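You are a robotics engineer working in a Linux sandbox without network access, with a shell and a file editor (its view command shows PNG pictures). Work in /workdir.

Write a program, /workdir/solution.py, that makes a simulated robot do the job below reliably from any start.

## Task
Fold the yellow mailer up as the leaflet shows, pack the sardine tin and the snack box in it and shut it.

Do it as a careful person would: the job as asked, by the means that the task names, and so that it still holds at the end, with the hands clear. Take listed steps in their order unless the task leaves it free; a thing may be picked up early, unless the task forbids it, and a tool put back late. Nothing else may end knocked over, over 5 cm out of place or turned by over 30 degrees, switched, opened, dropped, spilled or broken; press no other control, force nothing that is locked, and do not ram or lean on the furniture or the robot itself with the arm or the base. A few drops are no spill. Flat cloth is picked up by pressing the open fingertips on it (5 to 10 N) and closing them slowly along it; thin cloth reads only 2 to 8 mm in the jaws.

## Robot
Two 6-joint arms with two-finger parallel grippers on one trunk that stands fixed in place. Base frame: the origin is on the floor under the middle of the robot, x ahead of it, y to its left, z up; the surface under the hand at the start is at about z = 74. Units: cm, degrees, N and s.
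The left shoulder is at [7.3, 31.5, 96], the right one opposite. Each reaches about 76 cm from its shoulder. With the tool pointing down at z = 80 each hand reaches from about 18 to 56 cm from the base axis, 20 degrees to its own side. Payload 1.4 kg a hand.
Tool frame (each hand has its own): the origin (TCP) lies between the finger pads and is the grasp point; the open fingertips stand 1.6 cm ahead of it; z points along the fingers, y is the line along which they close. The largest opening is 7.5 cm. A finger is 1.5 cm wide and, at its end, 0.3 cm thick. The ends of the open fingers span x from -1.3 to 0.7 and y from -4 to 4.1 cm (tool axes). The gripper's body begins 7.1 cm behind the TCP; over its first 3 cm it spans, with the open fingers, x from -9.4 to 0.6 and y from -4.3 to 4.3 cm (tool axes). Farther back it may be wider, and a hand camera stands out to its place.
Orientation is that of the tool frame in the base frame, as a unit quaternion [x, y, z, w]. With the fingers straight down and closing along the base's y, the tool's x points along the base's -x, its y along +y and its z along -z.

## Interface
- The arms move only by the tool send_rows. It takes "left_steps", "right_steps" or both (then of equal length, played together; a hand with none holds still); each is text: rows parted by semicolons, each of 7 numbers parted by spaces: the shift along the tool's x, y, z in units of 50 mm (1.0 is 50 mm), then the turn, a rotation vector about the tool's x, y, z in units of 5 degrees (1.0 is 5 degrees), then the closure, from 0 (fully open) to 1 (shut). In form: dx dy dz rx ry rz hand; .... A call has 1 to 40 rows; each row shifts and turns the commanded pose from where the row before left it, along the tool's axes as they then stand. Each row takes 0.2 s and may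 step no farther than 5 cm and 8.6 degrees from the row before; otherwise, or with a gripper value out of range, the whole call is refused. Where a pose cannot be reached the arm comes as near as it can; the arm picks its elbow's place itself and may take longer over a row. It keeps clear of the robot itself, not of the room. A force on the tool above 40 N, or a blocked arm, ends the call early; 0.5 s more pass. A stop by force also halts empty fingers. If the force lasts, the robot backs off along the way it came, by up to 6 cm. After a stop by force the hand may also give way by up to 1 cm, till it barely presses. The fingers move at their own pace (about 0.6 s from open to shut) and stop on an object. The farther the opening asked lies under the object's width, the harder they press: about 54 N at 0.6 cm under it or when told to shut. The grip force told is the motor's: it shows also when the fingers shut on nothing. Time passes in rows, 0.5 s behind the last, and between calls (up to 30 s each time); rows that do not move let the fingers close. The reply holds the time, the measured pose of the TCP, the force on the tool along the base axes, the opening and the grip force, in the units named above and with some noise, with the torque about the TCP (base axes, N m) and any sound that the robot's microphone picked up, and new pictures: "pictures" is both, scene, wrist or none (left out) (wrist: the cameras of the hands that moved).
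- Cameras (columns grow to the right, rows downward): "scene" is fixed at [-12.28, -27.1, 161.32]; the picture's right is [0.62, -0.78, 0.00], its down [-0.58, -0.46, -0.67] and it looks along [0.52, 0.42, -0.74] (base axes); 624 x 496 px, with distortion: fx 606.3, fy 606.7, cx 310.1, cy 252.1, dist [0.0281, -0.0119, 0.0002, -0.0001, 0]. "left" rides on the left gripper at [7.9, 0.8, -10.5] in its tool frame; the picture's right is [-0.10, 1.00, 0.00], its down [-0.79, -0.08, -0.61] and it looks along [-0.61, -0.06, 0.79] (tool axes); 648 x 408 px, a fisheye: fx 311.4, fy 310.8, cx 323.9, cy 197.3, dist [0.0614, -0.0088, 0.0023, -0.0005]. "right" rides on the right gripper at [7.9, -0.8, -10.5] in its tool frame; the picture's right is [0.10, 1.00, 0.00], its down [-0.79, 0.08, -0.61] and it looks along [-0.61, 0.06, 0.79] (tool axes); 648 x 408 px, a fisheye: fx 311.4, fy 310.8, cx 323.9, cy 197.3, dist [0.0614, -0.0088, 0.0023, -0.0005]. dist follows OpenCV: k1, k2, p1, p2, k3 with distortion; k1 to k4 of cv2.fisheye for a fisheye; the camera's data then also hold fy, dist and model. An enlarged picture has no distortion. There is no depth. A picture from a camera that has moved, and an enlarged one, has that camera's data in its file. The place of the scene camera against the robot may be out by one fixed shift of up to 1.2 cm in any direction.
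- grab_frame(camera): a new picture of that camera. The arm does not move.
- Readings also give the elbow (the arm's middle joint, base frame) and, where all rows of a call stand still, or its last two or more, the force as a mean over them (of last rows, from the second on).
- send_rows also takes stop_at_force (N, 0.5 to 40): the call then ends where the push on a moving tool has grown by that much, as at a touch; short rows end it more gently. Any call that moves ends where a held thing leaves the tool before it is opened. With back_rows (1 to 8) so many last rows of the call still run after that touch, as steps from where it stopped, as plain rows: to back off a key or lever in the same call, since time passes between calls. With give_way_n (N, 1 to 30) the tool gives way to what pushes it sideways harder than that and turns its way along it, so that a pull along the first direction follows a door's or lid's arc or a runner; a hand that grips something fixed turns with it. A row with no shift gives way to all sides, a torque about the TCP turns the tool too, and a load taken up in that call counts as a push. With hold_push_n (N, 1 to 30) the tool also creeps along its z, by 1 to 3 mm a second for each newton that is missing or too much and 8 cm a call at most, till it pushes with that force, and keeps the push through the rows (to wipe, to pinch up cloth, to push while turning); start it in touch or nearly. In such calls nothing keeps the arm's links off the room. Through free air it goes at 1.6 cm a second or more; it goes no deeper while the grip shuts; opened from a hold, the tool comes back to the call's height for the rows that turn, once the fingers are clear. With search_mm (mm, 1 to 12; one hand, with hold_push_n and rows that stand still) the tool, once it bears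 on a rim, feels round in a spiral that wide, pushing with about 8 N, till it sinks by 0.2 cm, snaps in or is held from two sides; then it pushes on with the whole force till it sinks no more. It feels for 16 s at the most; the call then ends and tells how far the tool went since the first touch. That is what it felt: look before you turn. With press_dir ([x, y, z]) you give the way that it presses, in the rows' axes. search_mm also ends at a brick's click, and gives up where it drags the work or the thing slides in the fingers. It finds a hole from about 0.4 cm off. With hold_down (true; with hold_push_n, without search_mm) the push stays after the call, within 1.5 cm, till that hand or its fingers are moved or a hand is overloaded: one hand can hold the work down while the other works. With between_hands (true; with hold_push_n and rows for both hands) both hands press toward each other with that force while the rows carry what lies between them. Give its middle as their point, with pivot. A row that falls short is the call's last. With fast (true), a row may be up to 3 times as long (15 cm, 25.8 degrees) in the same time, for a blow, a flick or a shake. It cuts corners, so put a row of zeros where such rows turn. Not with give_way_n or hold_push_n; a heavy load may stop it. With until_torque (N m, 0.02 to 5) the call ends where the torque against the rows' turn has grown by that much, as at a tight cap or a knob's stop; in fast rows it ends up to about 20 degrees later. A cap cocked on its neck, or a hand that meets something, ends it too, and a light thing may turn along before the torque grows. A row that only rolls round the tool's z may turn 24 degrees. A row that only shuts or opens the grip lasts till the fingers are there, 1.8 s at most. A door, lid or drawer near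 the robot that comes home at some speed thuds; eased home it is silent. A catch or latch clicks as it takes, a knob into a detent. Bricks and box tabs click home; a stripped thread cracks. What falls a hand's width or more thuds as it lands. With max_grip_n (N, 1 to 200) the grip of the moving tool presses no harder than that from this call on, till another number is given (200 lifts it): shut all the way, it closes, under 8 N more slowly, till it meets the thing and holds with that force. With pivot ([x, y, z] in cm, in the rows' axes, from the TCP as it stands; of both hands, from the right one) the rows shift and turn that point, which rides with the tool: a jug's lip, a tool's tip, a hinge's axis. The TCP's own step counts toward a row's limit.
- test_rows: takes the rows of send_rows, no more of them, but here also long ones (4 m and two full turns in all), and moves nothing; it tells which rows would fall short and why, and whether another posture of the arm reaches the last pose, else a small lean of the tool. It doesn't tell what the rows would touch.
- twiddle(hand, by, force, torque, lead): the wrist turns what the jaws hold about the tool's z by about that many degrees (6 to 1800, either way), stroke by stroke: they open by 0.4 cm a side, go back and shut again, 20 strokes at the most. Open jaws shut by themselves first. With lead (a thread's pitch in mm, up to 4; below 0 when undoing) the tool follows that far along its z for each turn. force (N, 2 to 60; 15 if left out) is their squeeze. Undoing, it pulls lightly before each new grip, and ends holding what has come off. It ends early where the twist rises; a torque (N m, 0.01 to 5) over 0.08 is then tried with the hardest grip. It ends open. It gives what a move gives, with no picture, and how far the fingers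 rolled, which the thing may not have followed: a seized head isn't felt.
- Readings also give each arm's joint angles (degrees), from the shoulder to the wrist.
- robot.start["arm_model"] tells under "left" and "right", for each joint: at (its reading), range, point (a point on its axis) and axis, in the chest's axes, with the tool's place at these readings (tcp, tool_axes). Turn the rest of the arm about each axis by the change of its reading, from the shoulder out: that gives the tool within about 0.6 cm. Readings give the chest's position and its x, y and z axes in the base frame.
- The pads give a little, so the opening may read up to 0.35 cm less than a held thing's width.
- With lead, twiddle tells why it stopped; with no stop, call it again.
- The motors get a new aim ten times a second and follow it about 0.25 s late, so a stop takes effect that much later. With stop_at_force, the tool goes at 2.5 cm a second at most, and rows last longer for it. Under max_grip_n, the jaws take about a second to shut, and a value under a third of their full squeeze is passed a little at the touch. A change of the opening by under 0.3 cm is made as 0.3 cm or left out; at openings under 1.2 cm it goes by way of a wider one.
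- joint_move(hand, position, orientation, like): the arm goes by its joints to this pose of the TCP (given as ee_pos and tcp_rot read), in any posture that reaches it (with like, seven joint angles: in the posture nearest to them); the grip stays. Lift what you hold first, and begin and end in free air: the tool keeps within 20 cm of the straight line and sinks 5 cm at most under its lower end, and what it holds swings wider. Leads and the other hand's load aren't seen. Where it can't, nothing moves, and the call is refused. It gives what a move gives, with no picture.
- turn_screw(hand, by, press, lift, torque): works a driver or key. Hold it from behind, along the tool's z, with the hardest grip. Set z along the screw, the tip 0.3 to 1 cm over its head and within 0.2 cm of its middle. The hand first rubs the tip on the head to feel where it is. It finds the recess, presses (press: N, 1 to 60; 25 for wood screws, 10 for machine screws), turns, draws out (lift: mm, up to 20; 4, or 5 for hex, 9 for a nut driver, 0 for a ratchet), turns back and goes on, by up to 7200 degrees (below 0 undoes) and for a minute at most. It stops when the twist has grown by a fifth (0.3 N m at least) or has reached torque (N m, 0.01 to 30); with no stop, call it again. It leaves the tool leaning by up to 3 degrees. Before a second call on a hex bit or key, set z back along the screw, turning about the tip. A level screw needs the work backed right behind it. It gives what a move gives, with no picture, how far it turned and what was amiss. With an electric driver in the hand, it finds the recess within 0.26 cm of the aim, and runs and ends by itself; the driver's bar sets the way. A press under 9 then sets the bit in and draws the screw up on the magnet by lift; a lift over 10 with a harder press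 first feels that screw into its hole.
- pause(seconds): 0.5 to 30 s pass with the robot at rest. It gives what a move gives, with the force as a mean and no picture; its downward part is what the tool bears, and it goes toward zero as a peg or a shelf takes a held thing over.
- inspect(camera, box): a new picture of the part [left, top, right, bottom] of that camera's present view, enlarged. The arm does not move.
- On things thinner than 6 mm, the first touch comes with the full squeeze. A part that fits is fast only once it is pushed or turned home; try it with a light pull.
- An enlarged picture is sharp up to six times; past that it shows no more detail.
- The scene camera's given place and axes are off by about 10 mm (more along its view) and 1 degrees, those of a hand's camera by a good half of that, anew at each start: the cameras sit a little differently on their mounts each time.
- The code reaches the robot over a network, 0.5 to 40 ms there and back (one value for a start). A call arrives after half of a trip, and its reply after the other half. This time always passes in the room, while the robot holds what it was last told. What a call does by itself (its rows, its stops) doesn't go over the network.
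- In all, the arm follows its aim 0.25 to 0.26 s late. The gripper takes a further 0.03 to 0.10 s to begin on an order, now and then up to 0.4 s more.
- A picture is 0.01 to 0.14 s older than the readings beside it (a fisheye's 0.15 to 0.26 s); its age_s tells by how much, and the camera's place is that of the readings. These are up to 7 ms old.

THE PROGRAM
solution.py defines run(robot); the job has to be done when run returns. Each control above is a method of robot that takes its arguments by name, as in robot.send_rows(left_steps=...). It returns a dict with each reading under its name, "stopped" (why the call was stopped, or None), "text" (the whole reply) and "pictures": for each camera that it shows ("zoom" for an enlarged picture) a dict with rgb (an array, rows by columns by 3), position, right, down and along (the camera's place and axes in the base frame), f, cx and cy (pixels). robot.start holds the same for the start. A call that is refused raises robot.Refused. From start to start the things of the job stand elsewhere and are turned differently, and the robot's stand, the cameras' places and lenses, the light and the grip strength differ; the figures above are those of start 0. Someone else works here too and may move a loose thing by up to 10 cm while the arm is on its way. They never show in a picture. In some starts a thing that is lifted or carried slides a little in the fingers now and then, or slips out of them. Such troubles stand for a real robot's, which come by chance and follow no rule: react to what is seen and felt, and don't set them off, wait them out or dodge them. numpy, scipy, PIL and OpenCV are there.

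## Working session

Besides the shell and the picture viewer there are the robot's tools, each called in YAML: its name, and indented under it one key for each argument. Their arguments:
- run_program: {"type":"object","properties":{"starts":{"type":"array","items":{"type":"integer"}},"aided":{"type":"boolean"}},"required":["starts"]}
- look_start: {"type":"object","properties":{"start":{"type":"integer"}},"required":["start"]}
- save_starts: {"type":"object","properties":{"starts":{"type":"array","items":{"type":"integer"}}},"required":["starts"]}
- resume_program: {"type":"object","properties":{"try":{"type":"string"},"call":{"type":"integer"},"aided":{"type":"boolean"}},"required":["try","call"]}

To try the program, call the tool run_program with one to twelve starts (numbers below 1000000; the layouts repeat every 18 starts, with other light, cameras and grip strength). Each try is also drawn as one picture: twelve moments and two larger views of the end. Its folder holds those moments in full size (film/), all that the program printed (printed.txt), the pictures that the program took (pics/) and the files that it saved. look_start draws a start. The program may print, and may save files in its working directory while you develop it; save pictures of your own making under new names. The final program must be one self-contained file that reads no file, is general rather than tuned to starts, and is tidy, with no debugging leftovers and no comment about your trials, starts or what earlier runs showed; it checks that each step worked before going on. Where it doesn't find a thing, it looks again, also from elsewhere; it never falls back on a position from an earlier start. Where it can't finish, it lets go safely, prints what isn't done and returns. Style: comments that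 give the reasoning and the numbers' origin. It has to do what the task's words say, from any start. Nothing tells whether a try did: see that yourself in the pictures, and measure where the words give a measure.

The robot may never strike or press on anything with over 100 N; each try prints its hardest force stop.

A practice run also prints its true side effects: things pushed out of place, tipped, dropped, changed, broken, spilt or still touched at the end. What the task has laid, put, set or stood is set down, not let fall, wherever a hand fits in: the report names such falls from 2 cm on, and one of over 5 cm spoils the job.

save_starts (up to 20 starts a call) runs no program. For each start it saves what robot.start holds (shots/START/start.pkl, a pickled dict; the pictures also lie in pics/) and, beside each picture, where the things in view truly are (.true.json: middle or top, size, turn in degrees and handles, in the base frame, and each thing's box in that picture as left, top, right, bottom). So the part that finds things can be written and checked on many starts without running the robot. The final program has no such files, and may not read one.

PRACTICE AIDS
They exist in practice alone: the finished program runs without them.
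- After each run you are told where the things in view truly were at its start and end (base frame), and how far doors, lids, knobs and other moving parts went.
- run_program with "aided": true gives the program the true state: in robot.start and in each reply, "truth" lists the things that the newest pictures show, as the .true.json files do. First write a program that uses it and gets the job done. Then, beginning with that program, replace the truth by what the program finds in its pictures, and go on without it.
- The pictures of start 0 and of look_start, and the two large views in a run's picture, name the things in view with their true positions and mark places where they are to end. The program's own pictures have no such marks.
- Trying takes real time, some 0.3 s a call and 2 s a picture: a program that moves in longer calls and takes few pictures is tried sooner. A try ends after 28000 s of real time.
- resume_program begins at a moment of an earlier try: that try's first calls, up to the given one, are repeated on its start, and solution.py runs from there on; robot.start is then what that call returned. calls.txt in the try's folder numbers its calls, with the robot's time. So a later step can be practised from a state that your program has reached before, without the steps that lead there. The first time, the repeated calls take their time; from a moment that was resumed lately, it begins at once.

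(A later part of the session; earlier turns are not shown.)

```bash
cd /workdir && dev/lg 77 19 655 | sed 's/BW9[01] //;s/FW9[01] //;s/rW95 //;s/ o0.0//' | cut -c1-140
```

```text
#655 push:1371 t936 L(-3.2,-3.2,16.2)e(1.4,-0.2,0.5) o7.49 R(8.3,-1.2,2.6) | L10 T52 dM(1.6,-0.1,0)
#656 push:1371 t936 L(-3.6,-3.3,16.2)e(1.0,-0.3,0.6) o7.49 R(8.4,-1.2,2.7) | L11 T53 dM(1.6,-0.1,0)
#657 push:1371 t938 L(-3.4,-3.2,15.7)e(1.5,-0.2,1.7)F(-2,3,8) o7.2 R(8.4,-1.1,2.7) | L12 T70 dM(1.6,-0.1,0)
#658 push:1371 t939 L(-3.6,-3.2,15.2)e(1.3,-0.2,1.3)F(-3,1,10) o7.2 R(8.4,-1.1,2.7) | L12 T83 dM(1.6,-0.1,0)
#659 push:1371 t940 L(-5.8,-2.1,10.5)e(-1.1,0.9,-2.1) o6.8 R(8.3,-1.1,2.6) | T66 dM(1.5,-0.1,0)
#660 push:1371 t941 L(-5.9,-2.0,10.4)e(-1.2,1.0,-2.1) o6.8 R(8.3,-1.1,2.6) | T66 dM(1.4,-0.1,0)
#661 push:1371 t942 L(-5.2,-2.7,11.7)e(-0.5,0.3,-0.8)F(5,-6,-1) o6.8 R(8.1,-1.2,2.4)e(-0.4,-0.0,-0.1) | T65 dM(1.3,-0.1,0)
#662 push:1371 t943 L(-4.3,-3.1,11.9)F(-5,3,-0) o6.41 R(8.1,-1.3,2.3)e(-0.5,-0.0,-0.2) | L-2 T63 dM(1.3,-0.1,-1)
#663 push:1371 t943 L(-4.1,-3.1,11.7)F(-5,3,-2) o6.41 R(8.1,-1.2,2.3)e(-0.4,-0.0,-0.2) | L-2 T63 dM(1.3,-0.1,-1)
#664 push:1371 t944 L(-4.1,-3.1,11.7) o6.41 R(8.2,-1.4,2.3)e(-0.3,-0.2,-0.2)F(-6,0,2) | L-2 T63 dM(1.3,-0.1,-1)
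#665 push:1371 t945 L(-5.0,-3.1,11.6)e(-0.8,-0.1,0.2)F(-5,2,-1) o5.4 R(9.1,-1.1,2.4)e(0.6,0.1,-0.1) | T63 dM(1.3,-0.1,-1)
#666 push:1371 t946 L(-4.0,-2.7,10.9)e(-0.4,0.3,-0.2) o4.79 R(8.2,-1.1,2.3)F(4,1,-4) | T63 dM(0.7,-0.1,-1)
#667 push:1371 t947 L(-3.2,-2.5,8.8)e(1.3,0.2,-0.8) o4.79 R(8.5,-1.2,2.5) | T63 dM(1.1,-0.1,-1)
#668 push:1371 t948 L(-4.0,-2.5,9.3)e(0.5,0.2,-0.4) o4.79 R(8.3,-1.3,2.4) | T63 dM(1.1,-0.1,-1)
#669 push:1371 t949 L(-4.5,-2.8,8.3) o4.79 R(8.4,-1.3,2.4) | T63 dM(1.3,-0.1,-1)
#670 push:1371 t950 L(-4.6,-2.8,6.9) o4.79 R(8.4,-1.2,2.6) | T63 dM(1.3,-0.1,-1)
#671 push:1371 t951 L(-7.0,-2.5,6.7)e(-1.4,0.5,-0.3) o6.01 R(9.7,-1.2,2.8)e(1.2,-0.0,0.3) | T63 dM(1.3,-0.1,-1)
#672 push:1371 t952 L(-6.3,-2.8,6.8)e(-0.7,0.2,-0.2)F(-5,4,0) o6.01 R(9.2,-1.3,2.5)e(0.6,-0.1,-0.0) | T63 dM(1.3,-0.1,-1)
#673 push:1371 t953 L(-6.5,-2.7,6.6)e(-0.3,0.3,-0.3) o6.3 R(8.2,-1.3,2.6) | T63 dM(0.7,-0.1,-1)
#674 push:1371 t954 L(-6.3,-2.9,6.7) o6.3 R(8.2,-1.3,2.7)e(0.3,-0.1,0.2) | T63 dM(0.7,-0.1,-1)
#675 push:1371 t955 L(-6.7,-3.0,6.8) o7.2 R(8.3,-1.2,2.6) | T63 dM(1.0,-0.1,-1)
#676 push:1371 t956 L(-6.9,-3.1,6.3) o7.49 R(8.6,-1.2,2.6) | T63 dM(1.3,-0.1,-1)
#677 tuck_in:1394 t958 L(-6.6,-2.8,14.6)e(0.4,0.2,-0.7) o7.49 | T63 dM(1.3,-0.1,-1)
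#678 locate:993 t960 L(-5.6,8.1,19.8)e(0.3,0.1,-0.4) o7.49 | T63 dM(1.3,-0.1,-1)
  MEASURE err(0.21,0.22,0.7) prior(-1.3,0.1,1) lid 86>3.6/-1.4 tuck 90>64.0/62.6 162 0.75 
TROUBLE shut the lid | the lid crease is bent by only 4 degrees ['shut:1339', 'require:1003']
#682 withdraw:1595 t966 R(6.8,-12.9,10.9)e(-0.3,-0.3,-0.3) | T63 dM(-0.2,-0.2,-1)
#684 locate:993 t970 L(-5.8,7.9,19.8)e(0.1,-0.1,-0.4) o7.49 | T63 dM(-0.2,-0.2,-1)
  MEASURE err(0.11,0.01,-0.4) prior(0.2,0.2,1) lid 4>2.8/-1.3 tuck 64>64.0/62.6 131 0.68 
#688 place_backstop:1297 t975 R(-2.1,-27.2,13.8) o2.99 | T63 dM(-0.1,-0.0,0)
#689 place_backstop:1298 t979 R(9.8,-1.5,3.7)e(-0.1,-0.3,0.1) | T63 dM(-0.1,-0.0,0)
#690 place_backstop:1299 t980 R(6.7,-1.6,2.8)e(-0.2,-0.4,-0.3) | T63 dM(-0.2,-0.0,0) sna[39.6, -1.0, 77.3],-97
#691 place_backstop:1299 t981 R(6.7,-1.4,2.8)e(-0.2,-0.2,-0.3) | T63 dM(-0.2,-0.0,0) sar[39.5, -1.4, 75.3],82
#692 place_backstop:1299 t982 R(6.9,-1.2,2.9) | T63 dM(-0.2,-0.0,0)
#693 locate:993 t984 L(-5.9,7.8,19.8)e(0.2,-0.1,-0.5) o7.49 | T63 dM(-0.2,-0.0,0)
  MEASURE err(0.11,-0.01,-0.6) prior(0.2,0.0,-0) lid 3>3.5/-0.9 tuck 64>64.0/62.6 142 0.72 
#696 tuck_in:1376 t990 L(2.9,-2.6,21.6)e(-0.1,0.4,-1.2) o7.49 | T63 dM(-0.1,0.0,1)
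#697 tuck_in:1377 t991 L(2.3,-3.0,20.7) o7.49 | T66 dM(-0.1,0.0,1)
#698 tuck_in:1377 t991 L(2.2,-3.1,21.2)F(-6,5,-3) o7.49 | T66 dM(-0.1,0.0,1)
#699 tuck_in:1377 t992 L(2.0,-3.0,20.8) o7.49 | T66 dM(-0.1,0.0,1)
#700 push:1371 t994 L(-2.9,-3.0,16.2)e(1.7,-0.0,0.5)F(3,-1,4) o7.49 R(6.8,-1.0,3.3) | T87 dM(-0.1,0.0,1)
#701 push:1371 t995 L(-3.5,-3.0,16.2)e(1.1,-0.0,0.5)F(2,-1,5) o7.49 R(6.8,-1.1,3.3) | L4 T89 dM(-0.1,0.0,1)
#702 push:1371 t997 L(-2.8,-3.1,15.7)e(2.1,-0.1,1.7)F(-2,3,8) o7.24 R(6.7,-1.0,3.2) | L3 T106 dM(-0.1,0.0,1)
#703 push:1371 t997 L(-2.7,-3.1,15.6)e(2.2,-0.1,1.7)F(-0,2,11) o7.24 R(6.7,-1.2,3.2) | L3 T111 dM(-0.1,0.0,1)
#704 push:1371 t999 L(-6.9,-2.2,9.6)e(-2.2,0.8,-3.0) o6.8 R(6.7,-1.1,3.2) | T117 dM(-0.1,0.0,1)
#705 push:1371 t1000 L(-6.5,-2.3,10.7)e(-1.9,0.7,-1.8) o6.8 R(6.7,-1.1,3.2) | L-4 T104 dM(-0.1,0.1,-0)
#706 push:1371 t1000 L(-5.6,-2.5,11.9)e(-1.0,0.5,-0.7) o6.8 R(6.8,-1.1,3.1) | BW89 L-6 T91 dM(-0.0,0.2,-1)
#707 push:1371 t1001 L(-3.9,-3.2,12.3)e(0.3,-0.2,0.6) o6.52 R(6.8,-1.1,3.1) | BW89 L-8 T85 dM(-0.1,0.3,-4)t2
#708 push:1371 t1002 L(-3.9,-3.3,12.0)e(0.4,-0.3,0.4) o6.52 R(6.8,-1.1,2.9) | BW89 L-7 T86 dM(-0.1,0.3,-4)t2
#709 push:1371 t1003 L(-3.8,-3.3,11.8)e(0.4,-0.3,0.2) o6.52 R(6.9,-1.1,3.0) | BW89 L-7 T87 dM(-0.1,0.4,-4)t2
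#710 push:1371 t1004 L(-5.1,-3.1,11.4)e(-0.9,-0.1,0.0)F(-6,3,-0) o5.36 R(7.2,-1.3,2.9) | BW89 L-5 T79 dM(-0.1,0.3,-4)t1
#711 push:1371 t1005 L(-4.2,-2.9,10.7)e(-0.6,0.1,-0.4) o4.79 R(7.1,-1.2,3.0)e(0.4,-0.0,-0.1) | BW89 L-4 T75 dM(0.1,0.2,-2)
#712 push:1371 t1006 L(-3.4,-2.8,10.7)F(-4,3,-2) o4.46 R(6.9,-1.2,3.1) | BW89 L-3 T70 dM(-0.1,0.2,-2)
#713 push:1371 t1007 L(-2.6,-2.5,8.9)e(1.2,0.3,-0.7) o4.46 R(6.8,-1.1,3.1) | BW89 T70 dM(0.0,0.2,-2)
#714 push:1371 t1008 L(-3.3,-2.5,9.1)e(0.6,0.3,-0.4) o4.46 R(6.8,-1.1,3.1) | BW89 T70 dM(-0.1,0.2,-2)
#715 push:1371 t1008 L(-3.9,-2.9,8.3) o4.46 R(6.6,-1.2,3.2)F(5,2,-3) | BW89 T70 dM(-0.2,0.2,-3)
#716 push:1371 t1009 L(-4.1,-3.0,7.0) o4.46 R(6.8,-1.1,3.2) | T70 dM(-0.0,0.2,-3)
#717 push:1371 t1011 L(-7.0,-2.6,6.7)e(-1.4,0.4,-0.3) o6.05 R(7.8,-1.2,3.3)e(0.8,-0.1,0.2) | T70 dM(-0.0,0.2,-3)
#718 push:1371 t1012 L(-6.4,-2.9,6.9)e(-0.8,0.1,-0.1) o6.05 R(7.6,-1.2,3.2)e(0.6,-0.1,0.1) | T70 dM(-0.0,0.2,-3)
#719 push:1371 t1013 L(-6.4,-2.6,6.6)e(-0.2,0.4,-0.3) o6.34 R(6.7,-1.3,3.1) | T70 dM(-0.7,0.2,-3)
#720 push:1371 t1013 L(-6.2,-2.8,6.7) o6.34 R(6.5,-1.2,3.1) | T70 dM(-0.7,0.2,-3)
#721 push:1371 t1015 L(-6.7,-3.0,6.6) o7.24 R(7.0,-1.2,3.1) | T70 dM(-0.2,0.2,-3)
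#722 push:1371 t1016 L(-6.9,-3.0,6.3) o7.49 R(6.8,-1.2,3.1) | T70 dM(-0.2,0.2,-3)
#723 tuck_in:1394 t1018 L(-6.8,-2.7,14.6)e(0.2,0.3,-0.7)F(-4,2,-2) o7.49 | BW89 L-3 T53 dM(-0.1,0.1,-3)
#724 locate:993 t1019 L(-5.9,7.8,19.8)e(0.2,-0.0,-0.4) o7.49 | BW89 T56 dM(-0.1,0.1,-3)
  MEASURE err(0.17,0.19,1.2) prior(0.1,-0.1,3) lid 86>3.1/-1.3 tuck 90>56.0/55.5 140 0.63 
TROUBLE shut the lid | the lid crease is bent by only 3 degrees ['shut:1339', 'require:1003']
#728 withdraw:1595 t1025 R(6.9,-12.8,11.0)e(-0.4,-0.3,-0.2) | T56 dM(-0.3,-0.2,-1)
#730 locate:993 t1030 L(-6.2,7.6,19.9)e(0.2,-0.1,-0.3)F(-4,3,-2) o7.49 | T56 dM(-0.3,-0.2,-1)
  MEASURE err(0.00,0.00,0.3) prior(0.3,0.2,1) lid 3>2.1/-1.2 tuck 56>56.0/55.6 151 0.65 
#734 place_backstop:1297 t1035 R(-2.1,-27.3,13.8)e(-0.1,-0.3,-0.2) o2.95 | T56 dM(-0.0,-0.0,-0)
#735 place_backstop:1298 t1039 R(9.7,-1.5,3.4)e(-0.2,-0.3,-0.2)F(-4,-2,4) | T56 dM(-0.0,-0.0,-0)
#736 place_backstop:1299 t1040 R(6.7,-1.7,2.8)e(-0.2,-0.5,-0.3) | T56 dM(-0.1,-0.0,-0)
#737 place_backstop:1299 t1041 R(6.7,-1.4,2.8)e(-0.2,-0.2,-0.3) | T56 dM(-0.1,-0.0,-0)
#738 place_backstop:1299 t1042 R(6.8,-1.2,3.0) | T56 dM(-0.1,-0.0,-0)
#739 locate:993 t1044 L(-6.3,7.4,19.8)e(0.2,-0.1,-0.5) o7.49 | T56 dM(-0.1,-0.0,-0)
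  MEASURE err(0.10,0.09,0.5) prior(0.1,0.0,0) lid 2>3.7/-0.7 tuck 56>56.0/55.6 136 0.62 
#742 tuck_in:1376 t1050 L(3.5,-2.7,22.0)e(-0.1,0.3,-1.2)F(-6,3,-2) o7.49 | T56 dM(-0.1,-0.1,-0)
#743 tuck_in:1377 t1051 L(2.8,-3.1,21.0)e(0.2,-0.1,-0.4)F(6,-3,2) o7.49 | T62 dM(-0.1,-0.1,-0)
#744 tuck_in:1377 t1051 L(2.5,-3.1,21.6) o7.49 | T62 dM(-0.1,-0.1,-0)
#745 tuck_in:1377 t1052 L(2.4,-2.9,21.2) o7.49 | T62 dM(-0.1,-0.1,-0)
#746 push:1371 t1055 L(-2.9,-2.8,16.3)e(1.7,0.2,0.7) o7.49 R(6.5,-1.2,3.1) | L2 T80 dM(-0.2,-0.1,-0)
#747 push:1371 t1055 L(-3.3,-2.8,16.1)e(1.3,0.2,0.5)F(1,1,5) o7.49 R(6.8,-1.2,3.3) | L4 T89 dM(-0.2,-0.1,-0)
#748 push:1371 t1057 L(-2.4,-2.8,15.7)e(2.5,0.2,1.8)F(-1,3,8) o7.24 R(6.6,-1.2,3.1) | T108 dM(-0.2,-0.1,-0)
#749 push:1371 t1058 L(-2.4,-2.8,15.7)e(2.5,0.2,1.7)F(-2,5,9) o7.24 R(6.6,-1.2,3.1) | L2 T112 dM(-0.2,-0.1,-0)
#750 push:1371 t1058 L(-6.5,-2.7,10.0)e(-1.9,0.3,-2.6) o6.8 R(6.6,-1.2,3.1) | L-2 T120 dM(-0.2,-0.1,-0)
#751 push:1371 t1059 L(-6.9,-2.7,10.6)e(-2.2,0.3,-1.9)F(-4,2,-1) o6.8 R(6.6,-1.3,3.1) | L-3 T105 dM(-0.2,-0.1,-0)
#752 push:1371 t1060 L(-6.1,-2.8,11.7)e(-1.5,0.2,-0.8) o6.8 R(6.6,-1.3,3.2) | BW89 L-5 T93 dM(-0.2,-0.0,-1)
#753 push:1371 t1061 L(-4.0,-3.2,12.2)e(0.3,-0.2,0.6) o6.52 R(6.6,-1.3,3.2)F(4,-0,-2) | BW89 L-7 T87 dM(-0.4,0.4,-5)t4
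#754 push:1371 t1062 L(-3.9,-3.2,12.0)e(0.3,-0.2,0.4) o6.52 R(6.6,-1.3,3.1) | BW89 L-7 T88 dM(-0.4,0.4,-5)t4
#755 push:1371 t1062 L(-3.9,-3.2,11.8) o6.52 R(6.6,-1.3,3.1)F(-4,-1,3) | BW89 L-7 T89 dM(-0.4,0.4,-5)t4
#756 push:1371 t1064 L(-5.0,-3.1,11.4)e(-0.8,-0.1,0.0) o5.4 R(7.3,-1.2,3.1)e(0.4,0.1,-0.0) | BW89 L-5 T78 dM(-0.1,0.2,-4)t2
#757 push:1371 t1065 L(-4.3,-3.0,10.7)e(-0.7,0.0,-0.4) o4.79 R(6.7,-1.3,2.9) | BW89 L-6 T77 dM(-0.3,0.2,-3)
#758 push:1371 t1066 L(-3.4,-3.0,10.8) o4.46 R(6.7,-1.3,2.9) | BW89 L-4 T71 dM(-0.2,0.1,-2)
#759 push:1371 t1066 L(-2.7,-2.8,9.0)e(1.3,0.2,-0.6) o4.46 R(6.7,-1.3,2.9) | BW89 T70 dM(-0.1,0.1,-2)
#760 push:1371 t1067 L(-3.5,-2.8,9.2)e(0.5,0.2,-0.3) o4.46 R(6.7,-1.4,3.0) | BW89 T70 dM(-0.1,0.1,-3)
#761 push:1371 t1068 L(-3.9,-3.0,8.3)e(0.4,-0.0,0.0)F(5,-3,-1) o4.46 R(6.6,-1.2,3.2) | BW89 T70 dM(-0.2,0.1,-3)
#762 push:1371 t1069 L(-4.1,-3.1,7.0) o4.46 R(6.7,-1.3,3.3) | BW89 T70 dM(-0.1,0.1,-3)
#763 push:1371 t1071 L(-7.0,-2.5,6.7)e(-1.4,0.5,-0.3) o6.05 R(7.7,-1.2,3.4)e(0.8,0.0,0.3) | BW89 T70 dM(-0.1,0.1,-3)
#764 push:1371 t1071 L(-6.5,-2.7,6.8)e(-0.9,0.3,-0.2) o6.05 R(7.4,-1.3,3.2)e(0.5,-0.0,0.1) | BW89 T70 dM(-0.1,0.1,-3)
#765 push:1371 t1072 L(-6.4,-2.8,6.6)e(-0.2,0.2,-0.3)F(-7,2,1) o6.34 R(6.6,-1.3,3.1) | BW89 T70 dM(-0.7,0.1,-3)
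#766 push:1371 t1074 L(-6.7,-2.9,6.6) o7.24 R(6.4,-1.4,2.9) | BW89 T70 dM(-0.5,0.1,-3)
#767 push:1371 t1074 L(-6.8,-2.9,6.3)F(-5,3,0) o7.49 R(6.8,-1.3,3.1) | BW89 FW89 T70 dM(-0.3,0.1,-3)
#768 tuck_in:1394 t1076 L(-6.8,-2.8,14.6)e(0.2,0.2,-0.7) o7.49 | BW89 FW89 L-3 T52 dM(-0.2,0.1,-2)
#769 locate:993 t1078 L(-6.2,7.6,19.8)e(0.3,0.1,-0.5) o7.49 | BW89 FW89 T56 dM(-0.2,0.1,-2)
  MEASURE err(0.23,0.15,0.1) prior(0.2,-0.1,2) lid 86>2.7/-1.2 tuck 90>56.0/56.4 133 0.65 
TROUBLE shut the lid | the lid crease is bent by only 3 degrees ['shut:1339', 'require:1003']
#773 withdraw:1595 t1084 R(7.1,-12.9,11.0)e(-0.2,-0.4,-0.3) | BW89 FW89 T56 dM(-0.3,-0.2,-1)
#775 locate:993 t1088 L(-6.7,7.2,20.0) o7.49 | BW89 FW89 T56 dM(-0.3,-0.2,-1)
  MEASURE err(0.14,0.05,0.2) prior(0.3,0.2,1) lid 3>1.7/-1.2 tuck 56>52.4/56.4 130 0.58 
#779 place_backstop:1297 t1095 R(-2.0,-27.3,13.9)e(0.0,-0.3,-0.1) o2.99 | BW89 FW89 T56 dM(-0.1,-0.0,-0)
#780 place_backstop:1298 t1099 R(9.6,-1.4,3.6)F(-5,-4,4) | BW89 FW89 T56 dM(-0.1,-0.0,-0)
#781 place_backstop:1299 t1100 R(6.7,-1.6,2.9)e(-0.2,-0.4,-0.2) | FW89 dM(-0.1,-0.0,-0)
#782 place_backstop:1299 t1101 R(6.7,-1.4,3.0) | FW89 dM(-0.1,-0.0,-0)
#783 place_backstop:1299 t1102 R(6.9,-1.2,3.1) | FW89 dM(-0.1,-0.0,-0)
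#784 locate:993 t1104 L(-6.8,7.1,19.8)e(0.1,-0.1,-0.4)F(-4,3,-2) o7.49 | FW89 T56 dM(-0.1,-0.0,-0)
  MEASURE err(-0.02,-0.08,0.3) prior(0.1,0.0,0) lid 2>3.8/-0.4 tuck 52>56.0/56.5 124 0.62 
#787 tuck_in:1376 t1110 L(3.4,-2.7,22.1)e(-0.2,0.3,-1.0)F(5,-4,2) o7.49 | FW89 T56 dM(0.0,0.1,-0)
#788 tuck_in:1377 t1110 L(2.7,-3.0,21.1)e(0.1,0.0,-0.4)F(5,-3,2) o7.49 | FW89 T62 dM(0.0,0.1,-0)
#789 tuck_in:1377 t1111 L(2.5,-3.2,21.8)e(-0.1,-0.2,0.3) o7.49 | FW89 T62 dM(0.0,0.1,-0)
#790 tuck_in:1377 t1112 L(2.5,-3.1,21.3)F(-5,3,-2) o7.49 | FW89 T62 dM(0.0,0.1,-0)
#791 push:1371 t1114 L(-2.8,-2.7,16.2)e(1.8,0.3,0.5)F(3,0,4) o7.49 R(6.8,-1.1,3.0) | FW89 L2 T85 dM(0.0,0.1,-0)
#792 push:1371 t1115 L(-3.3,-2.7,16.1)e(1.3,0.3,0.4) o7.49 R(6.8,-1.1,3.1) | FW89 L5 T89 dM(0.0,0.1,-0)
#793 push:1371 t1117 L(-2.6,-2.8,15.7)e(2.3,0.2,1.8)F(-1,2,8) o7.24 R(6.8,-1.0,3.1) | FW89 L3 T106 dM(-0.1,-0.0,-0)
#794 push:1371 t1117 L(-2.4,-2.8,15.6)e(2.5,0.2,1.6)F(-2,3,10) o7.24 R(6.8,-1.1,3.2) | FW89 L3 T113 dM(-0.1,-0.0,-0)
#795 push:1371 t1118 L(-6.8,-2.8,10.0)e(-2.1,0.2,-2.6) o6.8 R(6.7,-1.0,3.2) | FW89 L-2 T115 dM(-0.1,-0.0,-0)
#796 push:1371 t1119 L(-6.7,-2.8,10.8)e(-2.0,0.2,-1.7)F(6,-3,0) o6.8 R(6.7,-1.0,3.2) | FW89 L-3 T107 dM(-0.1,-0.0,-0)
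#797 push:1371 t1120 L(-5.8,-2.9,11.8)e(-1.1,0.1,-0.7) o6.8 R(6.8,-1.1,3.2) | FW89 L-5 T96 dM(0.0,0.1,-1)
#798 push:1371 t1121 L(-3.8,-3.2,12.3)e(0.4,-0.2,0.6) o6.52 R(6.8,-1.0,3.1) | BW89 FW89 L-8 T92 dM(-0.2,0.3,-4)t3
#799 push:1371 t1122 L(-3.8,-3.2,11.9)e(0.4,-0.2,0.2)F(-4,3,-0) o6.52 R(6.9,-1.1,3.1) | BW89 FW89 L-8 T95 dM(-0.2,0.3,-4)t3
#800 push:1371 t1122 L(-3.8,-3.2,11.8)e(0.4,-0.2,0.2) o6.52 R(6.9,-1.1,3.1) | BW89 FW89 L-7 T96 dM(-0.1,0.4,-4)t3
#801 push:1371 t1123 L(-5.1,-3.1,11.4)e(-0.9,-0.1,0.0)F(-5,2,-0) o5.4 R(7.4,-1.2,2.9)e(0.4,-0.1,-0.2)F(-5,-1,3) | BW89 FW89 L-4 T86 dM(-0.1,
#802 push:1371 t1125 L(-4.2,-2.9,10.8)e(-0.6,0.1,-0.3) o4.79 R(7.0,-1.0,3.0)e(0.4,0.1,-0.1) | BW89 FW89 L-5 T82 dM(0.0,0.2,-3)
#803 push:1371 t1125 L(-3.6,-3.0,10.8)e(-0.4,0.0,-0.2) o4.46 R(6.9,-1.1,3.0) | BW89 FW89 L-4 T77 dM(0.0,0.2,-3)
#804 push:1371 t1126 L(-2.8,-2.7,9.1)e(1.3,0.3,-0.5)F(5,-4,-1) o4.5 R(6.7,-1.1,2.9) | BW89 FW89 T74 dM(-0.1,0.2,-3)
#805 push:1371 t1127 L(-3.6,-2.8,9.1)e(0.4,0.2,-0.4) o4.5 R(6.7,-1.1,3.0) | BW89 FW89 T74 dM(-0.1,0.2,-3)
#806 push:1371 t1128 L(-4.0,-3.2,8.3)e(0.4,-0.2,-0.0) o4.5 R(6.9,-1.1,3.0) | BW89 FW89 T74 dM(0.1,0.2,-3)
#807 push:1371 t1129 L(-4.2,-3.1,7.1)e(0.3,-0.1,0.1) o4.5 R(7.0,-1.0,3.4) | BW89 FW89 T74 dM(0.1,0.2,-3)
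#808 push:1371 t1130 L(-7.1,-2.4,6.6)e(-1.5,0.6,-0.4) o5.98 R(7.9,-1.1,3.3)e(0.9,0.0,0.2)F(4,2,-3) | BW89 FW89 T74 dM(0.1,0.2,-3)
#809 push:1371 t1131 L(-6.4,-2.8,6.9)e(-0.8,0.2,-0.1) o5.98 R(7.5,-1.1,3.0)e(0.4,-0.0,-0.1) | BW89 FW89 T74 dM(0.1,0.2,-3)
#810 push:1371 t1133 L(-6.5,-2.8,6.6)e(-0.3,0.2,-0.3) o6.3 R(6.9,-1.2,3.1) | BW89 FW89 T74 dM(-0.3,0.2,-3)
#811 push:1371 t1134 L(-6.3,-2.9,6.7) o6.3 R(6.8,-1.1,3.3) | BW89 FW89 T74 dM(-0.3,0.2,-3)
#812 push:1371 t1134 L(-6.6,-3.0,6.6) o7.2 R(7.1,-1.0,3.3) | BW89 FW89 T74 dM(-0.1,0.2,-3)
#813 push:1371 t1135 L(-6.9,-3.0,6.4) o7.49 R(6.9,-1.1,3.2) | BW89 FW89 T74 dM(-0.2,0.2,-3)
#814 tuck_in:1394 t1137 L(-6.9,-2.7,14.6)e(0.1,0.3,-0.7) o7.49 | BW89 FW89 L-3 T55 dM(-0.0,0.1,-3)
#815 locate:993 t1139 L(-6.8,7.1,19.8)e(0.1,-0.0,-0.4) o7.49 | BW89 FW89 T57 dM(-0.0,0.1,-3)
  MEASURE err(0.17,0.16,0.7) prior(0.0,-0.1,3) lid 86>1.8/-1.2 tuck 90>53.5/57.0 125 0.59 
TROUBLE shut the lid | the lid crease is bent by only 2 degrees ['shut:1339', 'require:1003']
#819 withdraw:1595 t1147 R(7.1,-12.8,11.0)e(-0.2,-0.5,-0.2)F(4,0,-4) | BW89 FW89 T57 dM(-0.3,-0.2,-1)
#821 locate:993 t1152 L(-7.0,6.7,19.9)e(0.2,-0.1,-0.4)F(-5,3,-3) o7.49 | BW89 FW89 T57 dM(-0.3,-0.2,-1)
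  MEASURE err(0.00,0.05,0.0) prior(0.3,0.2,1) lid 2>2.3/-1.2 tuck 54>55.5/57.1 120 0.54 
#825 place_backstop:1297 t1158 R(-2.1,-27.3,13.9)e(-0.1,-0.3,-0.1) o2.99 | BW89 FW89 T57 dM(-0.0,-0.0,-0)
#826 place_backstop:1298 t1162 R(9.7,-1.5,3.8)e(-0.2,-0.3,0.2)F(-4,-3,3) | BW89 FW89 T57 dM(-0.0,-0.0,-0)
#827 place_backstop:1299 t1163 R(6.7,-1.7,3.0)e(-0.2,-0.5,-0.1) | FW89 dM(-0.1,0.0,-0)
#828 place_backstop:1299 t1164 R(6.8,-1.4,3.0) | FW89 dM(-0.1,0.0,-0)
#829 place_backstop:1299 t1165 R(7.0,-1.2,3.2) | FW89 dM(-0.1,0.0,-0)
#830 locate:993 t1167 L(-7.2,6.8,19.9) o7.49 | FW89 T57 dM(-0.1,0.0,-0)
  MEASURE err(0.11,-0.11,-0.4) prior(0.1,-0.0,0) lid 2>2.9/-0.7 tuck 56>53.9/57.1 124 0.59 
#833 tuck_in:1376 t1174 L(3.8,-2.8,22.3)e(-0.3,0.2,-1.0) o7.49 | FW89 T57 dM(-0.1,0.1,0)
#834 tuck_in:1377 t1175 L(3.0,-3.0,21.2)e(0.1,-0.0,-0.4)F(9,-3,3) o7.49 | FW89 T60 dM(-0.1,0.1,0)
#835 tuck_in:1377 t1176 L(2.9,-3.1,21.6) o7.49 | FW89 T60 dM(-0.1,0.1,0)
#836 push:1371 t1178 L(-3.8,-2.7,16.9)e(-0.2,0.3,-0.6) o7.49 R(7.0,-1.0,3.2) | FW89 L2 T75 dM(-0.1,0.1,0)
#837 push:1371 t1178 L(-3.8,-2.7,16.9)e(-0.3,0.3,-0.6) o7.49 R(7.0,-1.0,3.3) | FW89 L2 T75 dM(-0.1,0.1,0)
#838 push:1371 t1180 L(-3.7,-2.9,16.2)e(0.9,0.1,0.6) o7.49 R(6.7,-1.1,3.0) | FW89 T88 dM(-0.1,0.1,0)
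#839 push:1371 t1180 L(-3.7,-2.8,16.0)e(0.9,0.2,0.3)F(-4,2,2) o7.49 R(6.7,-1.1,3.0) | FW89 L2 T95 dM(-0.1,0.1,0)
#840 push:1371 t1182 L(-2.9,-3.0,15.0)e(2.0,-0.0,1.1)F(1,2,6) o7.2 R(6.7,-1.1,3.0) | FW89 T123 dM(-0.2,-0.0,0)
#841 push:1371 t1182 L(-4.0,-3.3,14.4)e(0.9,-0.3,0.4)F(-4,3,3) o7.2 R(6.7,-1.0,3.0) | FW89 L2 T131 dM(-0.2,-0.0,0)
#842 push:1371 t1183 L(-5.6,-2.8,11.1)e(-0.9,0.2,-1.4) o6.8 R(6.6,-1.1,3.0) | FW89 L-2 T124 dM(-0.3,0.1,0)
#843 push:1371 t1184 L(-5.7,-2.8,11.5)e(-1.0,0.2,-1.0) o6.8 R(6.6,-1.1,3.1) | FW89 L-3 T119 dM(-0.3,0.1,0)
#844 push:1371 t1185 L(-5.4,-2.9,12.1)e(-0.7,0.1,-0.5) o6.8 R(6.6,-1.1,3.0)e(-0.4,-0.0,-0.1) | FW89 L-5 T114 dM(-0.3,0.1,-1)
#845 push:1371 t1186 L(-4.0,-2.9,12.3)e(0.2,0.1,0.6) o6.37 R(6.6,-1.2,3.0) | BW89 FW89 L-7 T112 dM(-0.3,0.3,-3)t2
#846 push:1371 t1187 L(-3.9,-2.9,11.9)e(0.3,0.1,0.3) o6.37 R(6.6,-1.1,3.1) | BW89 FW89 L-6 T115 dM(-0.3,0.3,-4)t2
#847 push:1371 t1188 L(-4.6,-3.2,11.7)e(-0.3,-0.2,0.3) o5.36 R(6.8,-1.1,3.2) | BW89 FW89 L-4 T108 dM(-0.2,0.3,-4)t3
#848 push:1371 t1189 L(-4.1,-3.0,10.8)e(-0.4,-0.0,-0.3) o4.82 R(7.1,-1.1,3.1) | BW89 FW89 L-4 T106 dM(-0.2,0.3,-4)t3
#849 push:1371 t1190 L(-3.3,-2.9,8.9)e(1.2,0.2,-0.6)F(5,-2,0) o4.86 R(6.8,-1.1,2.9) | BW89 FW89 T75 dM(-0.0,0.3,-3)
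#850 push:1371 t1191 L(-4.0,-2.9,9.2)e(0.5,0.1,-0.4)F(5,-2,-1) o4.86 R(6.9,-1.0,3.2) | BW89 FW89 T75 dM(-0.0,0.3,-3)
#851 push:1371 t1192 L(-4.4,-3.1,8.4)e(0.4,-0.1,0.1) o4.86 R(6.8,-1.1,3.1) | BW89 FW89 T75 dM(-0.0,0.3,-3)
#852 push:1371 t1193 L(-4.5,-3.2,7.2)e(0.5,-0.2,0.2) o4.86 R(6.8,-1.1,3.2) | BW89 FW89 T75 dM(0.1,0.3,-3)
#853 push:1371 t1194 L(-4.8,-3.0,7.0) o4.86 R(6.8,-1.0,3.2) | BW89 FW89 T75 dM(0.1,0.3,-3)
#854 push:1371 t1195 L(-7.3,-2.4,6.6)e(-1.7,0.6,-0.4)F(-5,1,1) o6.01 R(8.1,-1.0,3.3)e(1.2,0.1,0.2) | BW89 FW89 T75 dM(0.1,0.3,-3)
#855 push:1371 t1196 L(-6.5,-2.8,6.8)e(-0.9,0.2,-0.2) o6.01 R(7.8,-1.0,3.1)e(0.8,0.1,0.0) | BW89 FW89 T75 dM(0.1,0.3,-3)
#856 push:1371 t1197 L(-6.4,-2.8,6.6)e(-0.2,0.2,-0.3) o6.3 R(6.6,-1.0,3.2)e(0.4,0.0,0.1) | BW89 FW89 T75 dM(-0.7,0.3,-3)
#857 push:1371 t1198 L(-6.5,-2.9,6.6) o7.2 R(6.7,-1.2,3.0) | BW89 FW89 T74 dM(-0.6,0.2,-4)
#858 push:1371 t1199 L(-6.6,-3.0,6.5)e(0.4,-0.0,0.2) o7.49 R(6.8,-1.1,3.0) | BW89 FW89 T74 dM(-0.3,0.2,-4)
#859 push:1371 t1200 L(-6.7,-3.1,6.5)e(0.3,-0.1,0.2)F(5,-2,2) o7.49 R(6.8,-1.1,3.1) | BW89 FW89 T74 dM(-0.3,0.2,-4)
#860 tuck_in:1394 t1202 L(-6.9,-2.8,14.7)e(0.1,0.2,-0.6) o7.49 | BW89 FW89 L-3 T53 dM(-0.2,0.1,-4)
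#861 locate:993 t1204 L(-7.1,6.7,19.8)e(0.2,0.0,-0.4) o7.49 | BW89 FW89 T57 dM(-0.2,0.1,-4)
  MEASURE err(0.20,0.29,0.9) prior(0.2,-0.1,4) lid 86>2.5/-1.2 tuck 90>56.0/57.3 114 0.56 
TROUBLE shut the lid | the lid crease is bent by only 2 degrees ['shut:1339', 'require:1003']
#865 withdraw:1595 t1211 R(7.5,-12.8,11.1)e(-0.1,-0.4,-0.1) | BW89 FW89 T57 dM(-0.2,-0.3,-1)
GAVE UP shut the lid
END L-1 T57 t 1214
```

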